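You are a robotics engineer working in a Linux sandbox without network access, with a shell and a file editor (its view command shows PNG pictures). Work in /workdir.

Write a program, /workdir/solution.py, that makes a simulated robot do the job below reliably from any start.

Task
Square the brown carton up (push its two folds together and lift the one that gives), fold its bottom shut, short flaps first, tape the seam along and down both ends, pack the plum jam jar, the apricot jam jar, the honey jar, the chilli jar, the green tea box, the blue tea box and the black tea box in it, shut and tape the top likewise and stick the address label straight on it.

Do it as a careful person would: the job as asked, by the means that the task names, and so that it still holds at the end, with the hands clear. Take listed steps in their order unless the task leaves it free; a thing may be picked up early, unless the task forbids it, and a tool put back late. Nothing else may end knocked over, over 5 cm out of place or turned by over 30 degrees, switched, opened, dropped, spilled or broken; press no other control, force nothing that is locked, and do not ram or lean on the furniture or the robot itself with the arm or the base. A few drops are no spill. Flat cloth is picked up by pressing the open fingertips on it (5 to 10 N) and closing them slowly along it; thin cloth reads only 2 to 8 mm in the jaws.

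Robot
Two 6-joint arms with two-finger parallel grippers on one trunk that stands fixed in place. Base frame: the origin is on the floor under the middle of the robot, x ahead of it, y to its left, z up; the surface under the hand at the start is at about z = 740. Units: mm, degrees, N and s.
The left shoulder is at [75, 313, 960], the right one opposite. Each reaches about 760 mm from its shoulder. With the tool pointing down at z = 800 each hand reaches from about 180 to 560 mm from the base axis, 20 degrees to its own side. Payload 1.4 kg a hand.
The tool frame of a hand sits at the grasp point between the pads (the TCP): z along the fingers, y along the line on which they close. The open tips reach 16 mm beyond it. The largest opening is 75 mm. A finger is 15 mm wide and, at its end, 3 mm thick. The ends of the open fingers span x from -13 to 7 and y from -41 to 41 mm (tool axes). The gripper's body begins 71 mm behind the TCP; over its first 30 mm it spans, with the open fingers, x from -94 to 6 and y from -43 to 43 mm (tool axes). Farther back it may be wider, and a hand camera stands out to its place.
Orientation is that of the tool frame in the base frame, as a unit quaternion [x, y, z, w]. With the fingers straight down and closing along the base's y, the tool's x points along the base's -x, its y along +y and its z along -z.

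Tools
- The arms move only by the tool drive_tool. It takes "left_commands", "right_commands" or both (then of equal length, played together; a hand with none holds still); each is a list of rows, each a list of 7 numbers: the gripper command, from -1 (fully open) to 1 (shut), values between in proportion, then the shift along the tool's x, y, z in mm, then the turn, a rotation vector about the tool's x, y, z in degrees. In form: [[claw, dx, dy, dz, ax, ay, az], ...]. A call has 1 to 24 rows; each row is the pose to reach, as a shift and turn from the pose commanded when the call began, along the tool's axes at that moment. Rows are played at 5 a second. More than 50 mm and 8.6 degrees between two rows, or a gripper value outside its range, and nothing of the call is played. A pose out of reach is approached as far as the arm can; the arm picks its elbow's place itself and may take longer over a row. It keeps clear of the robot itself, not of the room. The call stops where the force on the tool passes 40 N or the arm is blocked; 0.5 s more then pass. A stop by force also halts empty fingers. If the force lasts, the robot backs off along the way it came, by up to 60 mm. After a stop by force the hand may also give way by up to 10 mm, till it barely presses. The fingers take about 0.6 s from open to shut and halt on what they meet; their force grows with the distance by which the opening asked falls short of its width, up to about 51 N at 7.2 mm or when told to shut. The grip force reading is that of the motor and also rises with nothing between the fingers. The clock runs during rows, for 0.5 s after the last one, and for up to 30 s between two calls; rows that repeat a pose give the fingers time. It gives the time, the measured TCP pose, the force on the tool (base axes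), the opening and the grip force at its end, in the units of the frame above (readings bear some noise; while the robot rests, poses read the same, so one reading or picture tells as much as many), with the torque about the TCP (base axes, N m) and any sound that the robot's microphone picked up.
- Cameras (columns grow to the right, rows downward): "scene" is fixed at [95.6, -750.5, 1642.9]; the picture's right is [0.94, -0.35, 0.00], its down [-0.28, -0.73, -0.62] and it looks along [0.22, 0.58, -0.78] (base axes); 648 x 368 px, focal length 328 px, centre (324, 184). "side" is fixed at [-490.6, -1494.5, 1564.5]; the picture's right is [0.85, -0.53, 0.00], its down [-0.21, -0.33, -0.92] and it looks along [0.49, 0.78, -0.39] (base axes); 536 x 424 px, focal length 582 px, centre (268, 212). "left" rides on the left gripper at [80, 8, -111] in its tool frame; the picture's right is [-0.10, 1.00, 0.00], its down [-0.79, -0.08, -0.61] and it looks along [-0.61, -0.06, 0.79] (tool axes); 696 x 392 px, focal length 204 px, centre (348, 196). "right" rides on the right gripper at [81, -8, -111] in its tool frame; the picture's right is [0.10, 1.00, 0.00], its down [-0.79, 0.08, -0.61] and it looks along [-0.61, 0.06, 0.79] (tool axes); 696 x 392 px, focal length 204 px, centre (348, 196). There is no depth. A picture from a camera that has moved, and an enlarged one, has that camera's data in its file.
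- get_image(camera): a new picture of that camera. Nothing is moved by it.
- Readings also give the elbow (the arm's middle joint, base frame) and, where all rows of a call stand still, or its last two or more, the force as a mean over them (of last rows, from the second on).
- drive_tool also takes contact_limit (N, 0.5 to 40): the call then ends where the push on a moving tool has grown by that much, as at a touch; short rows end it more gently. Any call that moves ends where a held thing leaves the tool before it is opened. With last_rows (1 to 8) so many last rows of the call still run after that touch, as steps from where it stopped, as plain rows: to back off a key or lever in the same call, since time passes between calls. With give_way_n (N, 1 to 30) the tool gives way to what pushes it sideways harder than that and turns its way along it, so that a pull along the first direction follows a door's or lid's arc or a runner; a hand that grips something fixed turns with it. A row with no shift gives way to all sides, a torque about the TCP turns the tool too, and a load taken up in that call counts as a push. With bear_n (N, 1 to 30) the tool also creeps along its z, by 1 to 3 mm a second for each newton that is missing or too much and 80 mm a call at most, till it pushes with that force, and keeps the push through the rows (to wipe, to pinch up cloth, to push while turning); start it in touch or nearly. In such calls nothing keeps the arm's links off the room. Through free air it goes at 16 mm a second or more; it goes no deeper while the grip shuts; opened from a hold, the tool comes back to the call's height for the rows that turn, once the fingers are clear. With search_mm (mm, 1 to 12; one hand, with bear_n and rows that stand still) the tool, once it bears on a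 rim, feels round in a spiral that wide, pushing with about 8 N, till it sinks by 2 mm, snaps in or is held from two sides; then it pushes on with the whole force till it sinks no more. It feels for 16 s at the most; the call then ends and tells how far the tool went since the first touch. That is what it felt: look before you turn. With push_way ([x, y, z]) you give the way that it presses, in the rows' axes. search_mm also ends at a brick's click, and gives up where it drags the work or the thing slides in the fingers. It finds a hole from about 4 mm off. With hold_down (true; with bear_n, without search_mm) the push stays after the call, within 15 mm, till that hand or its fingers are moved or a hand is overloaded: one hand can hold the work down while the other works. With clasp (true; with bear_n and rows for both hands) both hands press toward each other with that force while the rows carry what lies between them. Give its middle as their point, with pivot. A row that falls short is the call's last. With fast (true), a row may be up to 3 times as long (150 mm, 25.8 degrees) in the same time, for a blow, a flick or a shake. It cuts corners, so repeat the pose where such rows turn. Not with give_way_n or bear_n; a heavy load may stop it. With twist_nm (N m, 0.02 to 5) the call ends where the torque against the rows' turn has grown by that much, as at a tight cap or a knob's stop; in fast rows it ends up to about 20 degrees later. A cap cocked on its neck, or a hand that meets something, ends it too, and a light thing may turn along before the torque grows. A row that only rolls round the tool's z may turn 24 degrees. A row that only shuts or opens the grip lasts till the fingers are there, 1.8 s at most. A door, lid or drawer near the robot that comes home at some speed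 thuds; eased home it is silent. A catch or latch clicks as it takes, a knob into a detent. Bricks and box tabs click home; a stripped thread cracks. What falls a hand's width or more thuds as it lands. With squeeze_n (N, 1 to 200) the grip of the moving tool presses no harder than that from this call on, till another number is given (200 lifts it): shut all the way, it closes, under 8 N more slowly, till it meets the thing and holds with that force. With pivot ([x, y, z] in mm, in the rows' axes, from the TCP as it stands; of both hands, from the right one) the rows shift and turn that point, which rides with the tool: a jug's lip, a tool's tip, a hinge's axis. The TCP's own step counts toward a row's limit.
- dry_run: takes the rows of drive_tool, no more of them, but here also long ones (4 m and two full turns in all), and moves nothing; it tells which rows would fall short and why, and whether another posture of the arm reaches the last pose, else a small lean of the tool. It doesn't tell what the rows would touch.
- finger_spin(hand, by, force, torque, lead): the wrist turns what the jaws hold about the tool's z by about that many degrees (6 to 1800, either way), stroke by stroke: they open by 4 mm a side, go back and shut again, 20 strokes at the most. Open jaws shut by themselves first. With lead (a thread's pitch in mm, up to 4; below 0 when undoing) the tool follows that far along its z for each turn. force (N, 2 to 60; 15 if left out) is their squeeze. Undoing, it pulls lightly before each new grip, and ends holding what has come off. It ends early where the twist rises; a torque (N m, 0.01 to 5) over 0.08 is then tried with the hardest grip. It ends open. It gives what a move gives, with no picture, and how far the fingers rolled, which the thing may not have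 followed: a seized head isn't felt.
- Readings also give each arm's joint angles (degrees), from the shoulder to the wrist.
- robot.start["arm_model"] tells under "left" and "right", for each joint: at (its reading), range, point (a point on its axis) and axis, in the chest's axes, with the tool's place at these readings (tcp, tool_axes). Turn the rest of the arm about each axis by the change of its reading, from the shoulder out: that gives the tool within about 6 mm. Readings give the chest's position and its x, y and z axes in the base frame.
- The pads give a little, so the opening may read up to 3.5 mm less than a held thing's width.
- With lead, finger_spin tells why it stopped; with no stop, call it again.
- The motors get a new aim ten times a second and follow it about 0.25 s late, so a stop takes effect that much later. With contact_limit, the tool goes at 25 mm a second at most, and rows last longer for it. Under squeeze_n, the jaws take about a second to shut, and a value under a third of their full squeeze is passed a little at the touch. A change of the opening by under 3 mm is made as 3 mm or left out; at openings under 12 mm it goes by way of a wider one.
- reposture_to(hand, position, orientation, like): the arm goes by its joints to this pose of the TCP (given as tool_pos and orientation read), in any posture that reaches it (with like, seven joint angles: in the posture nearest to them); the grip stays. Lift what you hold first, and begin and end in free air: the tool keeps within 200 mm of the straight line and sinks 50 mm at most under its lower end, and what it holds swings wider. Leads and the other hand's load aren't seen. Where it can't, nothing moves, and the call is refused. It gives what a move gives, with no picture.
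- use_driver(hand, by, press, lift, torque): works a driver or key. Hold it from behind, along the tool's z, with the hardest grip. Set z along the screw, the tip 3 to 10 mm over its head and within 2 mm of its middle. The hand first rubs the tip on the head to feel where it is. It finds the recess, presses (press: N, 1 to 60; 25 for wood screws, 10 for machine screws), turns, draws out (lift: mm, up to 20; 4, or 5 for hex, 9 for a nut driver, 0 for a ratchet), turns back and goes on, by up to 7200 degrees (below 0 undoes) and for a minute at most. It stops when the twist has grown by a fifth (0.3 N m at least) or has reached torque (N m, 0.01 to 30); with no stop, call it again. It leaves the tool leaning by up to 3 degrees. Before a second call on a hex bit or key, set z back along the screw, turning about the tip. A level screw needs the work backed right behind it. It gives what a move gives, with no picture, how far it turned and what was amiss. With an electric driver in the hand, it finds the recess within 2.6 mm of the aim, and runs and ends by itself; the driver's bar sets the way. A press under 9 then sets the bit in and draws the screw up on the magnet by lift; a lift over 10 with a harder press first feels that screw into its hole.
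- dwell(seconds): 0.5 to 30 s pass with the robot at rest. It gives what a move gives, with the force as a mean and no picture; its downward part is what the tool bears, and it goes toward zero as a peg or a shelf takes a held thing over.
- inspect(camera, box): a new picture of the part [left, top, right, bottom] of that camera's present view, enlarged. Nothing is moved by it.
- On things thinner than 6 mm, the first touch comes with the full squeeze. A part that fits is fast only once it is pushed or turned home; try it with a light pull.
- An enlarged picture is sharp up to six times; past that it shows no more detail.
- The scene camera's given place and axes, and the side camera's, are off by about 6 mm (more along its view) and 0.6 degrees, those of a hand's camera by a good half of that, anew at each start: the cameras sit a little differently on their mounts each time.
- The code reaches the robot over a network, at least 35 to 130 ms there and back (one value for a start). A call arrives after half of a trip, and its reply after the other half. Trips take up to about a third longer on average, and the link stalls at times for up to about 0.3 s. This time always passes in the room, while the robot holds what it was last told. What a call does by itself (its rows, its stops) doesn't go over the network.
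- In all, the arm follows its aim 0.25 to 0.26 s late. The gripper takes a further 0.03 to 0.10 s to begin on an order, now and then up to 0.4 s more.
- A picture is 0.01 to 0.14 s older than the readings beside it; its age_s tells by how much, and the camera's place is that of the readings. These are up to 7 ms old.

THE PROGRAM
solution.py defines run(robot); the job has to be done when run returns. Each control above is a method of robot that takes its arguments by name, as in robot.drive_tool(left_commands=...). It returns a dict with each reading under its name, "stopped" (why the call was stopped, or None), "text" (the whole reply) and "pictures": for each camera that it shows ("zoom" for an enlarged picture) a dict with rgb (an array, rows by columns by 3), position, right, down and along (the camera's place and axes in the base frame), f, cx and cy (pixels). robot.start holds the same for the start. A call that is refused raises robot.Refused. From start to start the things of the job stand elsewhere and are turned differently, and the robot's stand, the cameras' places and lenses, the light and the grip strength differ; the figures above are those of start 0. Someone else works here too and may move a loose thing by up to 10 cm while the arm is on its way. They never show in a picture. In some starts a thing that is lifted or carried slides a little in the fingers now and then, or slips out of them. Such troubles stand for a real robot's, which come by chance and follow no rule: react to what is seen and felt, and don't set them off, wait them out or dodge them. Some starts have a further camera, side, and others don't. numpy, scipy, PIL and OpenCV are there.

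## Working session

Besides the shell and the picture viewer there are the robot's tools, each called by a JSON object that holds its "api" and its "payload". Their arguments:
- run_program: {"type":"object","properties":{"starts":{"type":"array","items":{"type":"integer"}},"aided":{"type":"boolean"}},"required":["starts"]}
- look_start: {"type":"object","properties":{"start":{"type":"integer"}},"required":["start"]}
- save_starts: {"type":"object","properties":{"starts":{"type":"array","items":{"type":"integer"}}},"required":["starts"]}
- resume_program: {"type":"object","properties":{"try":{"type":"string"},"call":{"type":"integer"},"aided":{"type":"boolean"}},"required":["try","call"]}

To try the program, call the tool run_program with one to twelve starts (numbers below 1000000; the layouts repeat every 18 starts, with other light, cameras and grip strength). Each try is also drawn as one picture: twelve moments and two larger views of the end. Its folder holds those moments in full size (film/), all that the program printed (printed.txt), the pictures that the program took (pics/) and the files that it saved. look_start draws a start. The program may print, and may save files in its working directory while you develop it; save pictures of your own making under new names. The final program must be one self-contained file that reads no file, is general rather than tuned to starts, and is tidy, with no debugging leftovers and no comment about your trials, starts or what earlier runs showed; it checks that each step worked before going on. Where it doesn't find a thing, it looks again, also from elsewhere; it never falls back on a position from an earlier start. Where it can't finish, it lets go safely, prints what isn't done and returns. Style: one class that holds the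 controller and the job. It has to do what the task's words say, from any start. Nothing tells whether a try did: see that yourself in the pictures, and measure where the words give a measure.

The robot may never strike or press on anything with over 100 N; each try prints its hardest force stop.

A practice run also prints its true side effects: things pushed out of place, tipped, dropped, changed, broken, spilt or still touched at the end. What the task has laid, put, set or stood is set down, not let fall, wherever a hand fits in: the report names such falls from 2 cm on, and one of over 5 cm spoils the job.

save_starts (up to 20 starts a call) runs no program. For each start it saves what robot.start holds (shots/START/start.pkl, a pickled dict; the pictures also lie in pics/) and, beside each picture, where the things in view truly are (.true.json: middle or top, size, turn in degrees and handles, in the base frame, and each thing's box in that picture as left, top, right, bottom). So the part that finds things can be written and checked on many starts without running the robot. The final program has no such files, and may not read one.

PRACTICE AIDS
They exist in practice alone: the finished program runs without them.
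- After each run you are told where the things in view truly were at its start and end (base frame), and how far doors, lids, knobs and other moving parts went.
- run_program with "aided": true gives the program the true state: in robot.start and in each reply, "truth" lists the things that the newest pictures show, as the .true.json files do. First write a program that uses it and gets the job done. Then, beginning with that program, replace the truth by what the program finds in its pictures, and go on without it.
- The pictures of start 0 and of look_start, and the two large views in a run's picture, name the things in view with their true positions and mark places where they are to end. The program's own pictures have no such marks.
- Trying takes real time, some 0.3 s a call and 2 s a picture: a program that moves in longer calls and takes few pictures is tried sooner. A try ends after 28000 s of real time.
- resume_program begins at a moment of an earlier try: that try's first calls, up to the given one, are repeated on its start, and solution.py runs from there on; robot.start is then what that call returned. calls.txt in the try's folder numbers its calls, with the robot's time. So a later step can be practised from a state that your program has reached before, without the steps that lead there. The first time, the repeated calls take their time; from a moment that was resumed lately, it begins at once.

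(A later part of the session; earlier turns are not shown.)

{"api": "run_program", "payload": {"starts": [83,63,76,70,88,55,80,89,57,68,59,69], "aided": true}}

```text
start 83: the program ran to its end; ended at 392 s after 167 calls; force stops 0; side effects: none; picture: runs/080_start83/film.png
truly, at the start (base frame, mm): brown carton middle [363.0, 70.0, 742.0], turned -90.0 degrees; plum jam jar middle [265.0, 231.0, 771.0], turned 84.0 degrees; brown carton inside top [318.0, 70.0, 828.0], turned -90.0 degrees; apricot jam jar middle [247.0, 410.0, 771.0], turned -60.0 degrees; honey jar middle [244.0, 335.0, 771.0], turned 79.0 degrees; chilli jar middle [457.0, 430.0, 771.0], turned -53.0 degrees; green tea box middle [403.0, 331.0, 774.0], turned 124.0 degrees; blue tea box middle [482.0, 348.0, 774.0], turned 44.0 degrees; black tea box middle [575.0, 246.0, 774.0], turned 152.0 degrees; address label middle [413.0, -455.0, 815.0], turned -90.0 degrees; brown carton front bottom flap middle [269.0, 70.0, 742.0], turned to 0.0 degrees (shut 90.0, open 0.0); brown carton left bottom flap middle [273.0, 105.0, 749.0], turned to 0.0 degrees (shut 90.0, open 0.0); brown carton back bottom flap middle [269.0, -100.0, 752.0], turned to 0.0 degrees (shut 90.0, open 0.0); brown carton left wall middle [363.0, 105.0, 749.0], turned to 2.0 degrees (shut 90.0, open 0.0); brown carton back wall middle [363.0, -100.0, 752.0], turned to 178.0 degrees (shut 90.0, open 0.0); brown carton front top flap middle [457.0, 70.0, 742.0], turned to 0.0 degrees (shut 90.0, open 0.0)
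truly, at the end (base frame, mm): brown carton middle [337.0, -68.0, 876.0], turned -77.0 degrees; plum jam jar middle [265.0, 231.0, 771.0], turned 84.0 degrees; brown carton inside top [421.0, -49.0, 921.0], turned -77.0 degrees; apricot jam jar middle [247.0, 410.0, 771.0], turned -60.0 degrees; honey jar middle [244.0, 335.0, 771.0], turned 79.0 degrees; chilli jar middle [457.0, 430.0, 771.0], turned -53.0 degrees; green tea box middle [403.0, 331.0, 774.0], turned 124.0 degrees; blue tea box middle [482.0, 348.0, 774.0], turned 44.0 degrees; black tea box middle [575.0, 246.0, 774.0], turned 152.0 degrees; address label middle [413.0, -455.0, 815.0], turned -90.0 degrees; brown carton right bottom flap middle [449.0, -175.0, 966.0], turned to 0.0 degrees (shut 90.0, open 0.0); brown carton right wall middle [449.0, -175.0, 876.0], turned to 85.3 degrees (shut 90.0, open 0.0); brown carton front bottom flap middle [337.0, -68.0, 970.0], turned to 0.8 degrees (shut 90.0, open 0.0); brown carton left bottom flap middle [397.0, 63.0, 966.0], turned to -0.0 degrees (shut 90.0, open 0.0); brown carton left wall middle [397.0, 63.0, 876.0], turned to 85.3 degrees (shut 90.0, open 0.0); label feeder middle [439.0, -455.0, 777.0], turned -90.0 degrees
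truly, parts that move: brown carton front bottom flap turns from 90 (shut) to 0 (open) degrees: 0 at the start, 0 to 0.8 on the way, 0.8 at the end; brown carton left bottom flap turns from 90 (shut) to 0 (open) degrees: 0 at the start, 0 to 0 on the way, -0 at the end; brown carton back bottom flap turns from 90 (shut) to 0 (open) degrees: 0 at the start, 0 to 0 on the way, 0 at the end; brown carton left wall turns from 90 (shut) to 0 (open) degrees: 2 at the start, 2 to 135 on the way, 85.3 at the end; brown carton back wall turns from 90 (shut) to 0 (open) degrees: 178 at the start, 45 to 178 on the way, 94.7 at the end; brown carton front top flap turns from 90 (shut) to 0 (open) degrees: 0 at the start, 0 to 0.2 on the way, 0.2 at the end; brown carton right bottom flap turns from 90 (shut) to 0 (open) degrees: -0 at the start, -0 to -0 on the way, 0 at the end; brown carton back top flap turns from 90 (shut) to 0 (open) degrees: 0 at the start, -1 to 0 on the way, -1 at the end

start 63: the program ran to its end; ended at 422 s after 196 calls; force stops 0; side effects: none; picture: runs/080_start63/film.png
truly, at the start (base frame, mm): brown carton middle [394.0, 58.0, 742.0], turned -81.0 degrees; plum jam jar middle [442.0, 315.0, 771.0], turned -98.0 degrees; brown carton inside top [350.0, 51.0, 828.0], turned -81.0 degrees; apricot jam jar middle [352.0, 262.0, 771.0], turned 178.0 degrees; honey jar middle [725.0, 286.0, 771.0], turned -7.0 degrees; chilli jar middle [485.0, 451.0, 771.0], turned -124.0 degrees; green tea box middle [629.0, 154.0, 774.0], turned -4.0 degrees; blue tea box middle [588.0, 372.0, 774.0], turned 74.0 degrees; black tea box middle [351.0, 364.0, 774.0], turned 4.0 degrees; address label middle [540.0, -483.0, 815.0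], turned -63.0 degrees; brown carton back bottom flap middle [328.0, -125.0, 752.0], turned to 0.0 degrees (shut 90.0, open 0.0); brown carton front bottom flap middle [301.0, 43.0, 742.0], turned to 0.0 degrees (shut 90.0, open 0.0); brown carton left bottom flap middle [300.0, 79.0, 749.0], turned to 0.0 degrees (shut 90.0, open 0.0); brown carton right bottom flap middle [337.0, -159.0, 745.0], turned to -0.0 degrees (shut 90.0, open 0.0); brown carton back wall middle [420.0, -110.0, 752.0], turned to 178.0 degrees (shut 90.0, open 0.0); brown carton left wall middle [389.0, 93.0, 749.0], turned to 2.0 degrees (shut 90.0, open 0.0)
truly, at the end (base frame, mm): brown carton middle [344.0, -65.0, 876.0], turned -76.0 degrees; plum jam jar middle [442.0, 315.0, 771.0], turned -98.0 degrees; brown carton inside top [428.0, -44.0, 921.0], turned -76.0 degrees; apricot jam jar middle [351.0, 451.0, 771.0], turned -157.0 degrees; honey jar middle [725.0, 286.0, 771.0], turned -7.0 degrees; chilli jar middle [485.0, 451.0, 771.0], turned -124.0 degrees; green tea box middle [629.0, 154.0, 774.0], turned -4.0 degrees; blue tea box middle [588.0, 372.0, 774.0], turned 74.0 degrees; black tea box middle [351.0, 364.0, 774.0], turned 4.0 degrees; address label middle [540.0, -483.0, 815.0], turned -63.0 degrees; brown carton right bottom flap middle [460.0, -170.0, 966.0], turned to 0.6 degrees (shut 90.0, open 0.0); brown carton right wall middle [460.0, -170.0, 876.0], turned to 84.3 degrees (shut 90.0, open 0.0); brown carton front bottom flap middle [344.0, -65.0, 970.0], turned to 0.0 degrees (shut 90.0, open 0.0); brown carton left bottom flap middle [400.0, 66.0, 966.0], turned to -0.0 degrees (shut 90.0, open 0.0); red tape gun middle [440.0, -347.0, 769.0], turned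 41.0 degrees; brown carton left wall middle [400.0, 66.0, 876.0], turned to 84.3 degrees (shut 90.0, open 0.0)
truly, parts that move: brown carton back bottom flap turns from 90 (shut) to 0 (open) degrees: 0 at the start, 0 to 0.1 on the way, 0.1 at the end; brown carton front bottom flap turns from 90 (shut) to 0 (open) degrees: 0 at the start, 0 to 0 on the way, 0 at the end; brown carton left bottom flap turns from 90 (shut) to 0 (open) degrees: 0 at the start, 0 to 0 on the way, -0 at the end; brown carton right bottom flap turns from 90 (shut) to 0 (open) degrees: -0 at the start, -0 to 0.7 on the way, 0.6 at the end; brown carton back wall turns from 90 (shut) to 0 (open) degrees: 178 at the start, 45 to 178 on the way, 95.7 at the end; brown carton left wall turns from 90 (shut) to 0 (open) degrees: 2 at the start, 2 to 135 on the way, 84.3 at the end; brown carton right wall turns from 90 (shut) to 0 (open) degrees: 2 at the start, 2 to 135 on the way, 84.3 at the end; brown carton back top flap turns from 90 (shut) to 0 (open) degrees: 0 at the start, 0 to 0 on the way, 0 at the end

start 76: the program ran to its end; ended at 511 s after 232 calls; force stops 1, the hardest at 40 N; side effects: none; picture: runs/080_start76/film.png
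truly, at the start (base frame, mm): brown carton middle [352.0, 58.0, 742.0], turned -67.0 degrees; plum jam jar middle [350.0, 286.0, 771.0], turned -109.0 degrees; brown carton inside top [311.0, 40.0, 828.0], turned -67.0 degrees; apricot jam jar middle [279.0, 425.0, 771.0], turned -159.0 degrees; honey jar middle [551.0, 308.0, 771.0], turned 141.0 degrees; chilli jar middle [605.0, 230.0, 771.0], turned -18.0 degrees; green tea box middle [581.0, 392.0, 774.0], turned -6.0 degrees; blue tea box middle [441.0, 355.0, 774.0], turned -159.0 degrees; black tea box middle [453.0, 469.0, 774.0], turned -180.0 degrees; address label middle [576.0, -469.0, 815.0], turned -109.0 degrees; brown carton front bottom flap middle [266.0, 21.0, 742.0], turned to 0.0 degrees (shut 90.0, open 0.0); brown carton left bottom flap middle [256.0, 55.0, 749.0], turned to 0.0 degrees (shut 90.0, open 0.0); brown carton left wall middle [339.0, 90.0, 749.0], turned to 2.0 degrees (shut 90.0, open 0.0); brown carton back bottom flap middle [331.0, -135.0, 752.0], turned to 0.0 degrees (shut 90.0, open 0.0); brown carton back wall middle [418.0, -99.0, 752.0], turned to 178.0 degrees (shut 90.0, open 0.0); brown carton right bottom flap middle [348.0, -166.0, 745.0], turned to -0.0 degrees (shut 90.0, open 0.0)
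truly, at the end (base frame, mm): brown carton middle [328.0, -72.0, 876.0], turned -78.0 degrees; plum jam jar middle [350.0, 506.0, 771.0], turned 171.0 degrees; brown carton inside top [413.0, -55.0, 921.0], turned -78.0 degrees; apricot jam jar middle [279.0, 425.0, 771.0], turned -159.0 degrees; honey jar middle [551.0, 308.0, 771.0], turned 141.0 degrees; chilli jar middle [605.0, 230.0, 771.0], turned -18.0 degrees; green tea box middle [581.0, 392.0, 774.0], turned -6.0 degrees; blue tea box middle [441.0, 355.0, 774.0], turned -159.0 degrees; black tea box middle [453.0, 469.0, 774.0], turned -180.0 degrees; address label middle [576.0, -469.0, 815.0], turned -109.0 degrees; brown carton right bottom flap middle [438.0, -179.0, 966.0], turned to 0.1 degrees (shut 90.0, open 0.0); brown carton right wall middle [439.0, -179.0, 876.0], turned to 86.9 degrees (shut 90.0, open 0.0); brown carton front bottom flap middle [328.0, -72.0, 970.0], turned to 0.1 degrees (shut 90.0, open 0.0); brown carton left bottom flap middle [390.0, 60.0, 966.0], turned to -0.0 degrees (shut 90.0, open 0.0); brown carton left wall middle [390.0, 60.0, 876.0], turned to 86.9 degrees (shut 90.0, open 0.0); brown carton right top flap middle [438.0, -179.0, 787.0], turned to -0.0 degrees (shut 90.0, open 0.0)
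truly, parts that move: brown carton front bottom flap turns from 90 (shut) to 0 (open) degrees: 0 at the start, 0 to 0.1 on the way, 0.1 at the end; brown carton left bottom flap turns from 90 (shut) to 0 (open) degrees: 0 at the start, 0 to 0 on the way, -0 at the end; brown carton left wall turns from 90 (shut) to 0 (open) degrees: 2 at the start, 2 to 135 on the way, 86.9 at the end; brown carton back bottom flap turns from 90 (shut) to 0 (open) degrees: 0 at the start, 0 to 0 on the way, 0 at the end; brown carton back wall turns from 90 (shut) to 0 (open) degrees: 178 at the start, 45 to 178 on the way, 93.1 at the end; brown carton right bottom flap turns from 90 (shut) to 0 (open) degrees: -0 at the start, -0 to 0.1 on the way, 0.1 at the end; brown carton left top flap turns from 90 (shut) to 0 (open) degrees: 0 at the start, 0 to 0 on the way, 0 at the end; brown carton back top flap turns from 90 (shut) to 0 (open) degrees: 0 at the start, 0 to 0 on the way, 0 at the end

start 70: the program ran to its end; ended at 429 s after 193 calls; force stops 0; side effects: none; picture: runs/080_start70/film.png
truly, at the start (base frame, mm): brown carton middle [364.0, 111.0, 742.0], turned -71.0 degrees; plum jam jar middle [413.0, 388.0, 771.0], turned -83.0 degrees; brown carton inside top [321.0, 97.0, 828.0], turned -71.0 degrees; apricot jam jar middle [387.0, 463.0, 771.0], turned 174.0 degrees; honey jar middle [369.0, 288.0, 771.0], turned -71.0 degrees; chilli jar middle [287.0, 365.0, 771.0], turned -35.0 degrees; green tea box middle [517.0, 362.0, 774.0], turned -115.0 degrees; blue tea box middle [582.0, 191.0, 774.0], turned 72.0 degrees; black tea box middle [451.0, 553.0, 774.0], turned -121.0 degrees; address label middle [421.0, -445.0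, 815.0], turned -94.0 degrees; brown carton back bottom flap middle [330.0, -80.0, 752.0], turned to 0.0 degrees (shut 90.0, open 0.0); brown carton front bottom flap middle [275.0, 81.0, 742.0], turned to 0.0 degrees (shut 90.0, open 0.0); brown carton left bottom flap middle [267.0, 115.0, 749.0], turned to 0.0 degrees (shut 90.0, open 0.0); brown carton right bottom flap middle [345.0, -112.0, 745.0], turned to -0.0 degrees (shut 90.0, open 0.0); brown carton back wall middle [419.0, -50.0, 752.0], turned to 178.0 degrees (shut 90.0, open 0.0); brown carton left wall middle [352.0, 144.0, 749.0], turned to 2.0 degrees (shut 90.0, open 0.0)
truly, at the end (base frame, mm): brown carton middle [325.0, -74.0, 876.0], turned -77.0 degrees; plum jam jar middle [413.0, 388.0, 771.0], turned -83.0 degrees; brown carton inside top [410.0, -54.0, 921.0], turned -77.0 degrees; apricot jam jar middle [387.0, 463.0, 771.0], turned 174.0 degrees; honey jar middle [276.0, 475.0, 771.0], turned -68.0 degrees; chilli jar middle [287.0, 365.0, 771.0], turned -35.0 degrees; green tea box middle [517.0, 362.0, 774.0], turned -115.0 degrees; blue tea box middle [582.0, 191.0, 774.0], turned 72.0 degrees; black tea box middle [451.0, 553.0, 774.0], turned -121.0 degrees; address label middle [421.0, -445.0, 815.0], turned -94.0 degrees; brown carton right bottom flap middle [439.0, -181.0, 966.0], turned to 0.0 degrees (shut 90.0, open 0.0); brown carton right wall middle [440.0, -181.0, 876.0], turned to 84.3 degrees (shut 90.0, open 0.0); brown carton front bottom flap middle [325.0, -74.0, 970.0], turned to 0.0 degrees (shut 90.0, open 0.0); red tape gun middle [272.0, -422.0, 769.0], turned -92.0 degrees; brown carton left bottom flap middle [383.0, 56.0, 966.0], turned to -0.0 degrees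 (shut 90.0, open 0.0); brown carton left wall middle [383.0, 56.0, 876.0], turned to 84.3 degrees (shut 90.0, open 0.0)
truly, parts that move: brown carton back bottom flap turns from 90 (shut) to 0 (open) degrees: 0 at the start, 0 to 0.1 on the way, 0.1 at the end; brown carton front bottom flap turns from 90 (shut) to 0 (open) degrees: 0 at the start, 0 to 0 on the way, 0 at the end; brown carton left bottom flap turns from 90 (shut) to 0 (open) degrees: 0 at the start, 0 to 0 on the way, -0 at the end; brown carton right bottom flap turns from 90 (shut) to 0 (open) degrees: -0 at the start, -0 to -0 on the way, 0 at the end; brown carton back wall turns from 90 (shut) to 0 (open) degrees: 178 at the start, 45 to 178 on the way, 95.7 at the end; brown carton left wall turns from 90 (shut) to 0 (open) degrees: 2 at the start, 2 to 135 on the way, 84.3 at the end; brown carton left top flap turns from 90 (shut) to 0 (open) degrees: 0 at the start, 0 to 5 on the way, 1.2 at the end; brown carton right wall turns from 90 (shut) to 0 (open) degrees: 2 at the start, 2 to 135 on the way, 84.3 at the end

start 88: the program ran to its end; ended at 420 s after 182 calls; force stops 0; side effects: none; picture: runs/080_start88/film.png
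truly, at the start (base frame, mm): brown carton middle [364.0, 111.0, 742.0], turned -71.0 degrees; plum jam jar middle [413.0, 388.0, 771.0], turned -83.0 degrees; brown carton inside top [321.0, 97.0, 828.0], turned -71.0 degrees; apricot jam jar middle [387.0, 463.0, 771.0], turned 174.0 degrees; honey jar middle [369.0, 288.0, 771.0], turned -71.0 degrees; chilli jar middle [287.0, 365.0, 771.0], turned -35.0 degrees; green tea box middle [517.0, 362.0, 774.0], turned -115.0 degrees; blue tea box middle [582.0, 191.0, 774.0], turned 72.0 degrees; black tea box middle [451.0, 553.0, 774.0], turned -121.0 degrees; address label middle [421.0, -445.0, 815.0], turned -94.0 degrees; brown carton front bottom flap middle [275.0, 81.0, 742.0], turned to 0.0 degrees (shut 90.0, open 0.0); brown carton left bottom flap middle [267.0, 115.0, 749.0], turned to 0.0 degrees (shut 90.0, open 0.0); brown carton back bottom flap middle [330.0, -80.0, 752.0], turned to 0.0 degrees (shut 90.0, open 0.0); brown carton left wall middle [352.0, 144.0, 749.0], turned to 2.0 degrees (shut 90.0, open 0.0); brown carton back wall middle [419.0, -50.0, 752.0], turned to 178.0 degrees (shut 90.0, open 0.0); brown carton right bottom flap middle [345.0, -112.0, 745.0], turned to -0.0 degrees (shut 90.0, open 0.0)
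truly, at the end (base frame, mm): brown carton middle [323.0, -74.0, 876.0], turned -77.0 degrees; plum jam jar middle [413.0, 388.0, 771.0], turned -83.0 degrees; brown carton inside top [408.0, -55.0, 921.0], turned -77.0 degrees; apricot jam jar middle [387.0, 463.0, 771.0], turned 174.0 degrees; honey jar middle [459.0, 329.0, 771.0], turned -68.0 degrees; chilli jar middle [287.0, 365.0, 771.0], turned -35.0 degrees; green tea box middle [517.0, 362.0, 774.0], turned -115.0 degrees; blue tea box middle [582.0, 191.0, 774.0], turned 72.0 degrees; black tea box middle [451.0, 553.0, 774.0], turned -121.0 degrees; address label middle [421.0, -445.0, 815.0], turned -94.0 degrees; brown carton right bottom flap middle [437.0, -181.0, 966.0], turned to 0.0 degrees (shut 90.0, open 0.0); brown carton right wall middle [437.0, -181.0, 876.0], turned to 85.0 degrees (shut 90.0, open 0.0); brown carton front bottom flap middle [323.0, -74.0, 970.0], turned to 0.0 degrees (shut 90.0, open 0.0); brown carton left bottom flap middle [382.0, 57.0, 966.0], turned to -0.0 degrees (shut 90.0, open 0.0); brown carton left wall middle [382.0, 57.0, 876.0], turned to 85.0 degrees (shut 90.0, open 0.0); brown carton right top flap middle [437.0, -181.0, 787.0], turned to 0.0 degrees (shut 90.0, open 0.0)
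truly, parts that move: brown carton front bottom flap turns from 90 (shut) to 0 (open) degrees: 0 at the start, 0 to 0 on the way, 0 at the end; brown carton left bottom flap turns from 90 (shut) to 0 (open) degrees: 0 at the start, 0 to 0 on the way, -0 at the end; brown carton back bottom flap turns from 90 (shut) to 0 (open) degrees: 0 at the start, 0 to 0 on the way, 0 at the end; brown carton left wall turns from 90 (shut) to 0 (open) degrees: 2 at the start, 2 to 135 on the way, 85 at the end; brown carton back wall turns from 90 (shut) to 0 (open) degrees: 178 at the start, 45 to 178 on the way, 95 at the end; brown carton right bottom flap turns from 90 (shut) to 0 (open) degrees: -0 at the start, -0 to -0 on the way, 0 at the end; brown carton left top flap turns from 90 (shut) to 0 (open) degrees: 0 at the start, 0 to 5.4 on the way, 1.2 at the end; brown carton back top flap turns from 90 (shut) to 0 (open) degrees: 0 at the start, -1.1 to 0 on the way, -1 at the end

start 55: the program ran to its end; ended at 418 s after 187 calls; force stops 0; side effects: none; picture: runs/080_start55/film.png
truly, at the start (base frame, mm): brown carton middle [363.0, 170.0, 742.0], turned -90.0 degrees; plum jam jar middle [213.0, 329.0, 771.0], turned -35.0 degrees; brown carton inside top [318.0, 170.0, 828.0], turned -90.0 degrees; apricot jam jar middle [521.0, 484.0, 771.0], turned 170.0 degrees; honey jar middle [236.0, 524.0, 771.0], turned -123.0 degrees; chilli jar middle [415.0, 521.0, 771.0], turned 153.0 degrees; green tea box middle [472.0, 347.0, 774.0], turned -115.0 degrees; blue tea box middle [248.0, 419.0, 774.0], turned 156.0 degrees; black tea box middle [352.0, 324.0, 774.0], turned 82.0 degrees; address label middle [413.0, -355.0, 815.0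], turned -90.0 degrees; label feeder middle [439.0, -355.0, 777.0], turned -90.0 degrees; red tape gun middle [377.0, -212.0, 769.0], turned 0.0 degrees; brown carton right wall middle [363.0, -35.0, 745.0], turned to 2.0 degrees (shut 90.0, open 0.0); brown carton left bottom flap middle [273.0, 205.0, 749.0], turned to 0.0 degrees (shut 90.0, open 0.0); brown carton left wall middle [363.0, 205.0, 749.0], turned to 2.0 degrees (shut 90.0, open 0.0); brown carton right bottom flap middle [273.0, -35.0, 745.0], turned to -0.0 degrees (shut 90.0, open 0.0)
truly, at the end (base frame, mm): brown carton middle [324.0, -67.0, 876.0], turned -76.0 degrees; plum jam jar middle [213.0, 329.0, 771.0], turned -35.0 degrees; brown carton inside top [408.0, -46.0, 921.0], turned -76.0 degrees; apricot jam jar middle [521.0, 484.0, 771.0], turned 170.0 degrees; honey jar middle [236.0, 524.0, 771.0], turned -123.0 degrees; chilli jar middle [415.0, 521.0, 771.0], turned 153.0 degrees; green tea box middle [324.0, 576.0, 774.0], turned -180.0 degrees; blue tea box middle [248.0, 419.0, 774.0], turned 156.0 degrees; black tea box middle [223.0, 621.0, 774.0], turned 139.0 degrees; address label middle [413.0, -355.0, 815.0], turned -90.0 degrees; brown carton right bottom flap middle [439.0, -174.0, 966.0], turned to -0.1 degrees (shut 90.0, open 0.0); brown carton right wall middle [440.0, -174.0, 876.0], turned to 83.0 degrees (shut 90.0, open 0.0); brown carton front bottom flap middle [325.0, -67.0, 970.0], turned to 1.1 degrees (shut 90.0, open 0.0); brown carton left bottom flap middle [381.0, 63.0, 966.0], turned to -0.0 degrees (shut 90.0, open 0.0); label feeder middle [439.0, -355.0, 777.0], turned -90.0 degrees; brown carton left wall middle [381.0, 63.0, 876.0], turned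 to 83.0 degrees (shut 90.0, open 0.0)
truly, parts that move: brown carton right wall turns from 90 (shut) to 0 (open) degrees: 2 at the start, 2 to 135 on the way, 83 at the end; brown carton left bottom flap turns from 90 (shut) to 0 (open) degrees: 0 at the start, 0 to 0 on the way, -0 at the end; brown carton left wall turns from 90 (shut) to 0 (open) degrees: 2 at the start, 2 to 135 on the way, 83 at the end; brown carton right bottom flap turns from 90 (shut) to 0 (open) degrees: -0 at the start, -0.1 to -0 on the way, -0.1 at the end; brown carton left top flap turns from 90 (shut) to 0 (open) degrees: 0 at the start, 0 to 7.9 on the way, 1.3 at the end; brown carton front bottom flap turns from 90 (shut) to 0 (open) degrees: 0 at the start, 0 to 1.1 on the way, 1.1 at the end; brown carton front top flap turns from 90 (shut) to 0 (open) degrees: 0 at the start, 0 to 0 on the way, 0 at the end; brown carton back wall turns from 90 (shut) to 0 (open) degrees: 178 at the start, 45 to 178 on the way, 97 at the end

start 80: the program ran to its end; ended at 383 s after 181 calls; force stops 0; side effects: none; picture: runs/080_start80/film.png
truly, at the start (base frame, mm): brown carton middle [460.0, 5.0, 742.0], turned -79.0 degrees; plum jam jar middle [401.0, 357.0, 771.0], turned -159.0 degrees; brown carton inside top [417.0, -3.0, 828.0], turned -79.0 degrees; apricot jam jar middle [406.0, 225.0, 771.0], turned -8.0 degrees; honey jar middle [493.0, 258.0, 771.0], turned 65.0 degrees; chilli jar middle [735.0, 208.0, 771.0], turned 67.0 degrees; green tea box middle [531.0, 401.0, 774.0], turned -26.0 degrees; blue tea box middle [565.0, 302.0, 774.0], turned -83.0 degrees; black tea box middle [633.0, 183.0, 774.0], turned -123.0 degrees; address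 label middle [558.0, -545.0, 815.0], turned -124.0 degrees; brown carton left bottom flap middle [365.0, 23.0, 749.0], turned to 0.0 degrees (shut 90.0, open 0.0); brown carton front bottom flap middle [368.0, -12.0, 742.0], turned to 0.0 degrees (shut 90.0, open 0.0); brown carton left wall middle [454.0, 40.0, 749.0], turned to 2.0 degrees (shut 90.0, open 0.0); brown carton back bottom flap middle [399.0, -179.0, 752.0], turned to 0.0 degrees (shut 90.0, open 0.0); brown carton right bottom flap middle [410.0, -213.0, 745.0], turned to -0.0 degrees (shut 90.0, open 0.0); brown carton back wall middle [492.0, -162.0, 752.0], turned to 178.0 degrees (shut 90.0, open 0.0)
truly, at the end (base frame, mm): brown carton middle [353.0, -55.0, 876.0], turned -75.0 degrees; plum jam jar middle [401.0, 357.0, 771.0], turned -159.0 degrees; brown carton inside top [437.0, -34.0, 921.0], turned -75.0 degrees; apricot jam jar middle [400.0, 473.0, 771.0], turned -93.0 degrees; honey jar middle [462.0, 293.0, 771.0], turned 70.0 degrees; chilli jar middle [735.0, 208.0, 771.0], turned 67.0 degrees; green tea box middle [531.0, 401.0, 774.0], turned -26.0 degrees; blue tea box middle [565.0, 302.0, 774.0], turned -83.0 degrees; black tea box middle [633.0, 183.0, 774.0], turned -123.0 degrees; address label middle [558.0, -545.0, 815.0], turned -124.0 degrees; brown carton right bottom flap middle [469.0, -163.0, 966.0], turned to 0.6 degrees (shut 90.0, open 0.0); brown carton right wall middle [469.0, -163.0, 876.0], turned to 82.1 degrees (shut 90.0, open 0.0); brown carton front bottom flap middle [353.0, -55.0, 970.0], turned to 0.3 degrees (shut 90.0, open 0.0); brown carton left bottom flap middle [408.0, 73.0, 966.0], turned to 0.0 degrees (shut 90.0, open 0.0); brown carton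 left wall middle [408.0, 73.0, 876.0], turned to 82.1 degrees (shut 90.0, open 0.0); brown carton right top flap middle [469.0, -163.0, 787.0], turned to -0.0 degrees (shut 90.0, open 0.0)
truly, parts that move: brown carton left bottom flap turns from 90 (shut) to 0 (open) degrees: 0 at the start, 0 to 0 on the way, 0 at the end; brown carton front bottom flap turns from 90 (shut) to 0 (open) degrees: 0 at the start, 0 to 0.3 on the way, 0.3 at the end; brown carton left wall turns from 90 (shut) to 0 (open) degrees: 2 at the start, 2 to 135 on the way, 82.1 at the end; brown carton back bottom flap turns from 90 (shut) to 0 (open) degrees: 0 at the start, 0 to 0 on the way, 0 at the end; brown carton right bottom flap turns from 90 (shut) to 0 (open) degrees: -0 at the start, -0 to 0.6 on the way, 0.6 at the end; brown carton back wall turns from 90 (shut) to 0 (open) degrees: 178 at the start, 86.2 to 178 on the way, 97.9 at the end; brown carton right wall turns from 90 (shut) to 0 (open) degrees: 2 at the start, 2 to 135 on the way, 82.1 at the end; brown carton back top flap turns from 90 (shut) to 0 (open) degrees: 0 at the start, 0 to 0 on the way, 0 at the end

start 89: the program ran to its end; ended at 490 s after 203 calls; force stops 0; side effects: none; picture: runs/080_start89/film.png
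truly, at the start (base frame, mm): brown carton middle [487.0, 93.0, 742.0], turned -103.0 degrees; plum jam jar middle [324.0, 286.0, 771.0], turned -38.0 degrees; brown carton inside top [443.0, 103.0, 828.0], turned -103.0 degrees; apricot jam jar middle [441.0, 319.0, 771.0], turned -25.0 degrees; honey jar middle [424.0, 410.0, 771.0], turned -131.0 degrees; chilli jar middle [589.0, 366.0, 771.0], turned -31.0 degrees; green tea box middle [292.0, 94.0, 774.0], turned -91.0 degrees; blue tea box middle [547.0, 285.0, 774.0], turned -168.0 degrees; black tea box middle [677.0, 331.0, 774.0], turned -37.0 degrees; address label middle [444.0, -462.0, 815.0], turned -93.0 degrees; brown carton back bottom flap middle [358.0, -52.0, 752.0], turned to 0.0 degrees (shut 90.0, open 0.0); brown carton back wall middle [449.0, -73.0, 752.0], turned to 178.0 degrees (shut 90.0, open 0.0); brown carton left bottom flap middle [407.0, 147.0, 749.0], turned to 0.0 degrees (shut 90.0, open 0.0); brown carton front bottom flap middle [395.0, 114.0, 742.0], turned to 0.0 degrees (shut 90.0, open 0.0); brown carton back top flap middle [541.0, -93.0, 752.0], turned to 0.0 degrees (shut 90.0, open 0.0); brown carton left wall middle [494.0, 127.0, 749.0], turned to 2.0 degrees (shut 90.0, open 0.0)
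truly, at the end (base frame, mm): brown carton middle [338.0, -73.0, 876.0], turned -78.0 degrees; plum jam jar middle [324.0, 286.0, 771.0], turned -38.0 degrees; brown carton inside top [423.0, -55.0, 921.0], turned -78.0 degrees; apricot jam jar middle [441.0, 319.0, 771.0], turned -25.0 degrees; honey jar middle [424.0, 410.0, 771.0], turned -131.0 degrees; chilli jar middle [589.0, 366.0, 771.0], turned -31.0 degrees; green tea box middle [332.0, 456.0, 774.0], turned -160.0 degrees; blue tea box middle [455.0, 511.0, 774.0], turned -40.0 degrees; black tea box middle [677.0, 331.0, 774.0], turned -37.0 degrees; address label middle [444.0, -462.0, 815.0], turned -93.0 degrees; brown carton right bottom flap middle [450.0, -179.0, 966.0], turned to 0.0 degrees (shut 90.0, open 0.0); brown carton right wall middle [450.0, -179.0, 876.0], turned to 86.4 degrees (shut 90.0, open 0.0); brown carton front bottom flap middle [339.0, -73.0, 970.0], turned to 1.0 degrees (shut 90.0, open 0.0); brown carton left bottom flap middle [398.0, 59.0, 966.0], turned to -0.0 degrees (shut 90.0, open 0.0); brown carton left wall middle [398.0, 59.0, 876.0], turned to 86.4 degrees (shut 90.0, open 0.0); brown carton right top flap middle [450.0, -178.0, 787.0], turned to 1.1 degrees (shut 90.0, open 0.0)
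truly, parts that move: brown carton back bottom flap turns from 90 (shut) to 0 (open) degrees: 0 at the start, 0 to 0 on the way, 0 at the end; brown carton back wall turns from 90 (shut) to 0 (open) degrees: 178 at the start, 45 to 178 on the way, 93.6 at the end; brown carton left bottom flap turns from 90 (shut) to 0 (open) degrees: 0 at the start, 0 to 0 on the way, -0 at the end; brown carton front bottom flap turns from 90 (shut) to 0 (open) degrees: 0 at the start, 0 to 1.1 on the way, 1 at the end; brown carton back top flap turns from 90 (shut) to 0 (open) degrees: 0 at the start, -0.1 to 0 on the way, -0.1 at the end; brown carton left wall turns from 90 (shut) to 0 (open) degrees: 2 at the start, 2 to 135 on the way, 86.4 at the end; brown carton right bottom flap turns from 90 (shut) to 0 (open) degrees: -0 at the start, -0 to -0 on the way, 0 at the end; brown carton right wall turns from 90 (shut) to 0 (open) degrees: 2 at the start, 2 to 135 on the way, 86.4 at the end

start 57: the program ran to its end; ended at 735 s after 323 calls; force stops 0; side effects: none; picture: runs/080_start57/film.png
truly, at the start (base frame, mm): brown carton middle [433.0, 60.0, 742.0], turned -69.0 degrees; plum jam jar middle [577.0, 293.0, 771.0], turned -9.0 degrees; brown carton inside top [391.0, 44.0, 828.0], turned -69.0 degrees; apricot jam jar middle [368.0, 267.0, 771.0], turned -163.0 degrees; honey jar middle [648.0, 29.0, 771.0], turned -112.0 degrees; chilli jar middle [445.0, 300.0, 771.0], turned 47.0 degrees; green tea box middle [702.0, 288.0, 774.0], turned 160.0 degrees; blue tea box middle [409.0, 434.0, 774.0], turned -131.0 degrees; black tea box middle [600.0, 419.0, 774.0], turned -43.0 degrees; address label middle [502.0, -470.0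, 815.0], turned -82.0 degrees; label feeder middle [528.0, -467.0, 777.0], turned -82.0 degrees; brown carton left bottom flap middle [336.0, 60.0, 749.0], turned to 0.0 degrees (shut 90.0, open 0.0); red tape gun middle [494.0, -275.0, 769.0], turned -10.0 degrees; brown carton left wall middle [420.0, 93.0, 749.0], turned to 2.0 degrees (shut 90.0, open 0.0); brown carton right bottom flap middle [424.0, -163.0, 745.0], turned to -0.0 degrees (shut 90.0, open 0.0); brown carton front bottom flap middle [346.0, 26.0, 742.0], turned to 0.0 degrees (shut 90.0, open 0.0)
truly, at the end (base frame, mm): brown carton middle [502.0, -45.0, 876.0], turned -79.0 degrees; plum jam jar middle [577.0, 293.0, 771.0], turned -9.0 degrees; brown carton inside top [417.0, -61.0, 832.0], turned -79.0 degrees; apricot jam jar middle [318.0, 315.0, 771.0], turned -162.0 degrees; honey jar middle [323.0, 492.0, 771.0], turned -13.0 degrees; chilli jar middle [452.0, 324.0, 771.0], turned 53.0 degrees; green tea box middle [702.0, 288.0, 774.0], turned 160.0 degrees; blue tea box middle [409.0, 434.0, 774.0], turned -131.0 degrees; black tea box middle [600.0, 419.0, 774.0], turned -43.0 degrees; address label middle [502.0, -470.0, 815.0], turned -82.0 degrees; brown carton right top flap middle [440.0, -177.0, 966.0], turned to 1.3 degrees (shut 90.0, open 0.0); brown carton right wall middle [440.0, -178.0, 876.0], turned to 91.9 degrees (shut 90.0, open 0.0); brown carton back top flap middle [331.0, -72.0, 970.0], turned to 0.5 degrees (shut 90.0, open 0.0); brown carton left top flap middle [393.0, 61.0, 966.0], turned to 0.2 degrees (shut 90.0, open 0.0); red tape gun middle [358.0, -423.0, 769.0], turned -101.0 degrees; brown carton back wall middle [331.0, -72.0, 876.0], turned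 to 88.1 degrees (shut 90.0, open 0.0)
truly, parts that move: brown carton left bottom flap turns from 90 (shut) to 0 (open) degrees: 0 at the start, 0 to 1.4 on the way, 1.1 at the end; brown carton left wall turns from 90 (shut) to 0 (open) degrees: 2 at the start, 2 to 135 on the way, 91.9 at the end; brown carton right bottom flap turns from 90 (shut) to 0 (open) degrees: -0 at the start, -0 to 0.6 on the way, 0.6 at the end; brown carton front bottom flap turns from 90 (shut) to 0 (open) degrees: 0 at the start, 0 to 0.3 on the way, 0.3 at the end; brown carton back bottom flap turns from 90 (shut) to 0 (open) degrees: 0 at the start, 0 to 1 on the way, 0.9 at the end; brown carton left top flap turns from 90 (shut) to 0 (open) degrees: 0 at the start, 0 to 0.3 on the way, 0.2 at the end; brown carton back wall turns from 90 (shut) to 0 (open) degrees: 178 at the start, 45 to 178 on the way, 88.1 at the end; brown carton back top flap turns from 90 (shut) to 0 (open) degrees: 0 at the start, 0 to 1 on the way, 0.5 at the end

start 68: the program ran to its end; ended at 495 s after 212 calls; force stops 0; side effects: none; picture: runs/080_start68/film.png
truly, at the start (base frame, mm): plum jam jar middle [390.0, 351.0, 771.0], turned -69.0 degrees; brown carton inside top [468.0, 120.0, 828.0], turned -90.0 degrees; apricot jam jar middle [368.0, 451.0, 771.0], turned 99.0 degrees; honey jar middle [540.0, 272.0, 771.0], turned -94.0 degrees; chilli jar middle [695.0, 157.0, 771.0], turned -34.0 degrees; green tea box middle [752.0, 257.0, 774.0], turned -130.0 degrees; blue tea box middle [489.0, 421.0, 774.0], turned -45.0 degrees; black tea box middle [679.0, 366.0, 774.0], turned -71.0 degrees; address label middle [563.0, -405.0, 815.0], turned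 -90.0 degrees; brown carton back bottom flap middle [419.0, -50.0, 752.0], turned to 0.0 degrees (shut 90.0, open 0.0); brown carton right bottom flap middle [423.0, -85.0, 745.0], turned to -0.0 degrees (shut 90.0, open 0.0); brown carton front bottom flap middle [419.0, 120.0, 742.0], turned to 0.0 degrees (shut 90.0, open 0.0); brown carton back wall middle [513.0, -50.0, 752.0], turned to 178.0 degrees (shut 90.0, open 0.0); brown carton left bottom flap middle [423.0, 155.0, 749.0], turned to 0.0 degrees (shut 90.0, open 0.0); brown carton left wall middle [513.0, 155.0, 749.0], turned to 2.0 degrees (shut 90.0, open 0.0); brown carton back top flap middle [607.0, -50.0, 752.0], turned to 0.0 degrees (shut 90.0, open 0.0)
truly, at the end (base frame, mm): brown carton middle [345.0, -62.0, 876.0], turned -76.0 degrees; plum jam jar middle [390.0, 351.0, 771.0], turned -69.0 degrees; brown carton inside top [429.0, -41.0, 921.0], turned -76.0 degrees; apricot jam jar middle [368.0, 451.0, 771.0], turned 99.0 degrees; honey jar middle [435.0, 542.0, 771.0], turned 3.0 degrees; chilli jar middle [536.0, 527.0, 771.0], turned 66.0 degrees; green tea box middle [752.0, 257.0, 774.0], turned -130.0 degrees; blue tea box middle [489.0, 421.0, 774.0], turned -45.0 degrees; black tea box middle [679.0, 366.0, 774.0], turned -71.0 degrees; address label middle [563.0, -405.0, 815.0], turned -90.0 degrees; brown carton right bottom flap middle [460.0, -168.0, 966.0], turned to 0.0 degrees (shut 90.0, open 0.0); brown carton right wall middle [460.0, -168.0, 876.0], turned to 83.7 degrees (shut 90.0, open 0.0); brown carton front bottom flap middle [346.0, -62.0, 970.0], turned to 1.1 degrees (shut 90.0, open 0.0); brown carton left bottom flap middle [401.0, 68.0, 966.0], turned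 to -0.0 degrees (shut 90.0, open 0.0); red tape gun middle [427.0, -410.0, 769.0], turned -110.0 degrees; brown carton left wall middle [401.0, 68.0, 876.0], turned to 83.7 degrees (shut 90.0, open 0.0)
truly, parts that move: brown carton back bottom flap turns from 90 (shut) to 0 (open) degrees: 0 at the start, 0 to 0 on the way, 0 at the end; brown carton right bottom flap turns from 90 (shut) to 0 (open) degrees: -0 at the start, -0 to -0 on the way, 0 at the end; brown carton front bottom flap turns from 90 (shut) to 0 (open) degrees: 0 at the start, 0 to 1.2 on the way, 1.1 at the end; brown carton back wall turns from 90 (shut) to 0 (open) degrees: 178 at the start, 45 to 178 on the way, 96.3 at the end; brown carton left bottom flap turns from 90 (shut) to 0 (open) degrees: 0 at the start, 0 to 0 on the way, -0 at the end; brown carton left wall turns from 90 (shut) to 0 (open) degrees: 2 at the start, 2 to 135 on the way, 83.7 at the end; brown carton back top flap turns from 90 (shut) to 0 (open) degrees: 0 at the start, 0 to 0 on the way, 0 at the end; brown carton front top flap turns from 90 (shut) to 0 (open) degrees: 0 at the start, 0 to 0 on the way, 0 at the end

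start 59: the program ran to its end; ended at 512 s after 230 calls; force stops 0; side effects: none; picture: runs/080_start59/film.png
truly, at the start (base frame, mm): brown carton middle [422.0, 103.0, 742.0], turned -85.0 degrees; plum jam jar middle [363.0, 280.0, 771.0], turned -54.0 degrees; brown carton inside top [378.0, 100.0, 828.0], turned -85.0 degrees; apricot jam jar middle [374.0, 532.0, 771.0], turned -110.0 degrees; honey jar middle [360.0, 376.0, 771.0], turned 129.0 degrees; chilli jar middle [446.0, 463.0, 771.0], turned 93.0 degrees; green tea box middle [550.0, 292.0, 774.0], turned -44.0 degrees; blue tea box middle [444.0, 362.0, 774.0], turned 90.0 degrees; black tea box middle [555.0, 452.0, 774.0], turned -94.0 degrees; address label middle [466.0, -423.0, 815.0], turned -110.0 degrees; brown carton front bottom flap middle [329.0, 95.0, 742.0], turned to 0.0 degrees (shut 90.0, open 0.0); brown carton left bottom flap middle [330.0, 131.0, 749.0], turned to 0.0 degrees (shut 90.0, open 0.0); brown carton back bottom flap middle [343.0, -74.0, 752.0], turned to 0.0 degrees (shut 90.0, open 0.0); brown carton left wall middle [419.0, 138.0, 749.0], turned to 2.0 degrees (shut 90.0, open 0.0); brown carton back wall middle [437.0, -66.0, 752.0], turned to 178.0 degrees (shut 90.0, open 0.0); brown carton left top flap middle [509.0, 146.0, 749.0], turned to 0.0 degrees (shut 90.0, open 0.0)
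truly, at the end (base frame, mm): brown carton middle [320.0, -68.0, 876.0], turned -76.0 degrees; plum jam jar middle [313.0, 274.0, 771.0], turned -56.0 degrees; brown carton inside top [404.0, -47.0, 921.0], turned -76.0 degrees; apricot jam jar middle [374.0, 532.0, 771.0], turned -110.0 degrees; honey jar middle [360.0, 376.0, 771.0], turned 129.0 degrees; chilli jar middle [446.0, 463.0, 771.0], turned 93.0 degrees; green tea box middle [550.0, 292.0, 774.0], turned -44.0 degrees; blue tea box middle [478.0, 386.0, 774.0], turned -1.0 degrees; black tea box middle [555.0, 452.0, 774.0], turned -94.0 degrees; address label middle [466.0, -423.0, 815.0], turned -110.0 degrees; brown carton right bottom flap middle [435.0, -173.0, 966.0], turned to 0.0 degrees (shut 90.0, open 0.0); brown carton right wall middle [435.0, -173.0, 876.0], turned to 84.4 degrees (shut 90.0, open 0.0); red tape gun middle [339.0, -372.0, 769.0], turned 66.0 degrees; brown carton front bottom flap middle [321.0, -67.0, 970.0], turned to 0.9 degrees (shut 90.0, open 0.0); brown carton left bottom flap middle [377.0, 64.0, 966.0], turned to -0.0 degrees (shut 90.0, open 0.0); brown carton left wall middle [377.0, 63.0, 876.0], turned to 84.4 degrees (shut 90.0, open 0.0)
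truly, parts that move: brown carton front bottom flap turns from 90 (shut) to 0 (open) degrees: 0 at the start, 0 to 1 on the way, 0.9 at the end; brown carton left bottom flap turns from 90 (shut) to 0 (open) degrees: 0 at the start, 0 to 0 on the way, -0 at the end; brown carton back bottom flap turns from 90 (shut) to 0 (open) degrees: 0 at the start, 0 to 0 on the way, 0 at the end; brown carton left wall turns from 90 (shut) to 0 (open) degrees: 2 at the start, 2 to 135 on the way, 84.4 at the end; brown carton back wall turns from 90 (shut) to 0 (open) degrees: 178 at the start, 45 to 178 on the way, 95.6 at the end; brown carton left top flap turns from 90 (shut) to 0 (open) degrees: 0 at the start, 0 to 2.1 on the way, 1.3 at the end; brown carton right bottom flap turns from 90 (shut) to 0 (open) degrees: -0 at the start, -0 to -0 on the way, 0 at the end; brown carton back top flap turns from 90 (shut) to 0 (open) degrees: 0 at the start, 0 to 0 on the way, -0 at the end

start 69: the program ran to its end; ended at 625 s after 255 calls; force stops 0; side effects: none; picture: runs/080_start69/film.png
truly, at the start (base frame, mm): brown carton middle [463.0, 70.0, 742.0], turned -90.0 degrees; plum jam jar middle [343.0, 237.0, 771.0], turned -158.0 degrees; brown carton inside top [418.0, 70.0, 828.0], turned -90.0 degrees; apricot jam jar middle [340.0, 377.0, 771.0], turned 73.0 degrees; honey jar middle [478.0, 342.0, 771.0], turned -95.0 degrees; chilli jar middle [429.0, 412.0, 771.0], turned 163.0 degrees; green tea box middle [541.0, 331.0, 774.0], turned 80.0 degrees; blue tea box middle [631.0, 294.0, 774.0], turned 121.0 degrees; black tea box middle [644.0, 83.0, 774.0], turned -38.0 degrees; address label middle [513.0, -455.0, 815.0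], turned -90.0 degrees; red tape gun middle [477.0, -312.0, 769.0], turned 0.0 degrees; label feeder middle [539.0, -455.0, 777.0], turned -90.0 degrees; brown carton right bottom flap middle [373.0, -135.0, 745.0], turned to -0.0 degrees (shut 90.0, open 0.0); brown carton back bottom flap middle [369.0, -100.0, 752.0], turned to 0.0 degrees (shut 90.0, open 0.0); yellow t-shirt middle [469.0, 693.0, 777.0], its own corners (two of the hem, then the upper outer ends) [[473.0, 614.0, 746.0], [465.0, 686.0, 746.0], [567.0, 742.0, 746.0], [392.0, 638.0, 746.0]], the middle of its top edge [492.0, 777.0, 750.0], 21% lying open; brown carton right wall middle [463.0, -135.0, 745.0], turned to 2.0 degrees (shut 90.0, open 0.0)
truly, at the end (base frame, mm): brown carton middle [333.0, -68.0, 876.0], turned -76.0 degrees; plum jam jar middle [343.0, 237.0, 771.0], turned -158.0 degrees; brown carton inside top [417.0, -46.0, 921.0], turned -76.0 degrees; apricot jam jar middle [340.0, 377.0, 771.0], turned 73.0 degrees; honey jar middle [478.0, 342.0, 771.0], turned -95.0 degrees; chilli jar middle [429.0, 412.0, 771.0], turned 163.0 degrees; green tea box middle [541.0, 331.0, 774.0], turned 80.0 degrees; blue tea box middle [631.0, 294.0, 774.0], turned 121.0 degrees; black tea box middle [453.0, 516.0, 774.0], turned 101.0 degrees; address label middle [513.0, -455.0, 815.0], turned -90.0 degrees; brown carton right bottom flap middle [449.0, -173.0, 966.0], turned to 0.6 degrees (shut 90.0, open 0.0); brown carton right wall middle [449.0, -173.0, 876.0], turned to 83.6 degrees (shut 90.0, open 0.0); brown carton front bottom flap middle [334.0, -67.0, 970.0], turned to 0.6 degrees (shut 90.0, open 0.0); brown carton left bottom flap middle [390.0, 63.0, 966.0], turned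 to -0.0 degrees (shut 90.0, open 0.0); red tape gun middle [405.0, -349.0, 769.0], turned 39.0 degrees; brown carton left wall middle [390.0, 63.0, 876.0], turned to 83.6 degrees (shut 90.0, open 0.0)
truly, parts that move: brown carton right bottom flap turns from 90 (shut) to 0 (open) degrees: -0 at the start, -0 to 0.7 on the way, 0.6 at the end; brown carton back bottom flap turns from 90 (shut) to 0 (open) degrees: 0 at the start, 0 to 0.4 on the way, 0.4 at the end; brown carton right wall turns from 90 (shut) to 0 (open) degrees: 2 at the start, 2 to 135 on the way, 83.6 at the end; brown carton left bottom flap turns from 90 (shut) to 0 (open) degrees: 0 at the start, 0 to 0 on the way, -0 at the end; brown carton front bottom flap turns from 90 (shut) to 0 (open) degrees: 0 at the start, 0 to 0.6 on the way, 0.6 at the end; brown carton back wall turns from 90 (shut) to 0 (open) degrees: 178 at the start, 45 to 178 on the way, 96.4 at the end; brown carton back top flap turns from 90 (shut) to 0 (open) degrees: 0 at the start, 0 to 0.1 on the way, 0.1 at the end; brown carton left wall turns from 90 (shut) to 0 (open) degrees: 2 at the start, 2 to 135 on the way, 83.6 at the end
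```

```bash
cd /workdir; for d in runs/080_*; do echo -n "${d#runs/080_start}: "; awk '/== squaring/{print prev; f=1} f&&/carton \[/{print} f&&/KNOCK|Trying|Error/{print substr($0,1,50)} {if(/carton \[/)prev=$0}' $d/printed.txt | sed -E 's/.*\[([0-9]+)\|.*carton \[ *(-?[0-9]+) +(-?[0-9]+) +(-?[0-9]+) +(-?[0-9]+).*s=([0-9.]+) k=([0-9]).*wall ([0-9]+).*/(\1: \2,\3 y\4 s\5 k\7 w\8)/' | tr '\n' ' '; echo; done
```

```text
55: (158: 378,42 y5 s3 k0 w94) (172: 460,-58 y1 s0 k0 w91) (187: 413,-53 y15 s-6 k0 w83) 
57: (176: 499,-38 y19 s4 k0 w94) KNOCK (188: 524,-107 y20 s-52 k1 w36) (192: 523,-109 y19 s-54 k0 w36) (208: 517,-65 y19 s4 k0 w94) Trying again: the carton is not to be seen. (265: 495,-106 y68 s6 k1 w84) (280: 411,-70 y-2 s13 k1 w77) (293: 450,-58 y-3 s23 k0 w65) (308: 442,-104 y1 s-5 k1 w92) (323: 422,-52 y11 s-1 k0 w92) 
59: (183: 456,-18 y7 s5 k0 w94) KNOCK (195: 465,-89 y8 s-52 k1 w38) (199: 465,-93 y7 s-52 k0 w38) (215: 468,-70 y7 s4 k0 w94) (230: 411,-52 y14 s-5 k0 w84) 
63: (153: 410,-65 y7 s-5 k0 w84) (167: 437,-53 y5 s-18 k0 w72) (181: 437,-80 y5 s4 k0 w94) (196: 418,-51 y14 s-6 k0 w84) 
68: (165: 529,-33 y-1 s4 k0 w94) KNOCK (177: 528,-106 y-2 s-50 k1 w38) (181: 527,-109 y-2 s-52 k0 w38) (197: 530,-74 y-3 s4 k0 w94) (212: 432,-53 y14 s-7 k0 w84) 
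69: (144: 464,-69 y-2 s0 k0 w82) KNOCK (156: 460,-124 y-3 s-56 k1 w33) (160: 460,-125 y-3 s-57 k0 w33) (176: 460,-74 y-6 s1 k0 w94) (191: 454,-65 y-2 s-21 k1 w70) (205: 446,-90 y-3 s5 k0 w94) (220: 434,-61 y4 s-25 k2 w66) (224: 433,-67 y3 s-25 k0 w66) (240: 437,-71 y4 s3 k0 w94) (255: 415,-52 y15 s-6 k0 w84) 
70: (151: 386,-9 y16 s-7 k0 w82) (164: 450,-53 y4 s-18 k0 w72) (178: 444,-80 y2 s3 k0 w94) (193: 417,-53 y14 s-6 k0 w84) 
76: (189: 407,-40 y15 s-6 k0 w84) (203: 444,-56 y5 s-18 k0 w72) (217: 444,-86 y3 s5 k0 w94) (232: 420,-55 y12 s-3 k0 w87) 
80: (166: 491,-112 y10 s4 k0 w94) (181: 426,-54 y13 s-6 k0 w82) 
83: (125: 338,-58 y0 s-6 k0 w84) (138: 433,-51 y4 s-15 k0 w69) (152: 430,-77 y3 s4 k0 w94) (167: 416,-57 y13 s-4 k0 w85) 
88: (139: 387,-12 y17 s-7 k0 w83) (153: 447,-55 y5 s-18 k0 w72) (167: 443,-84 y3 s3 k0 w94) (182: 415,-55 y14 s-5 k0 w85) 
89: (156: 459,-25 y-12 s4 k0 w94) KNOCK (168: 441,-97 y-11 s-52 k1 w37) (172: 441,-102 y-12 s-54 k0 w37) (188: 451,-73 y-13 s1 k0 w94) (203: 414,-50 y13 s-5 k0 w86) 
```

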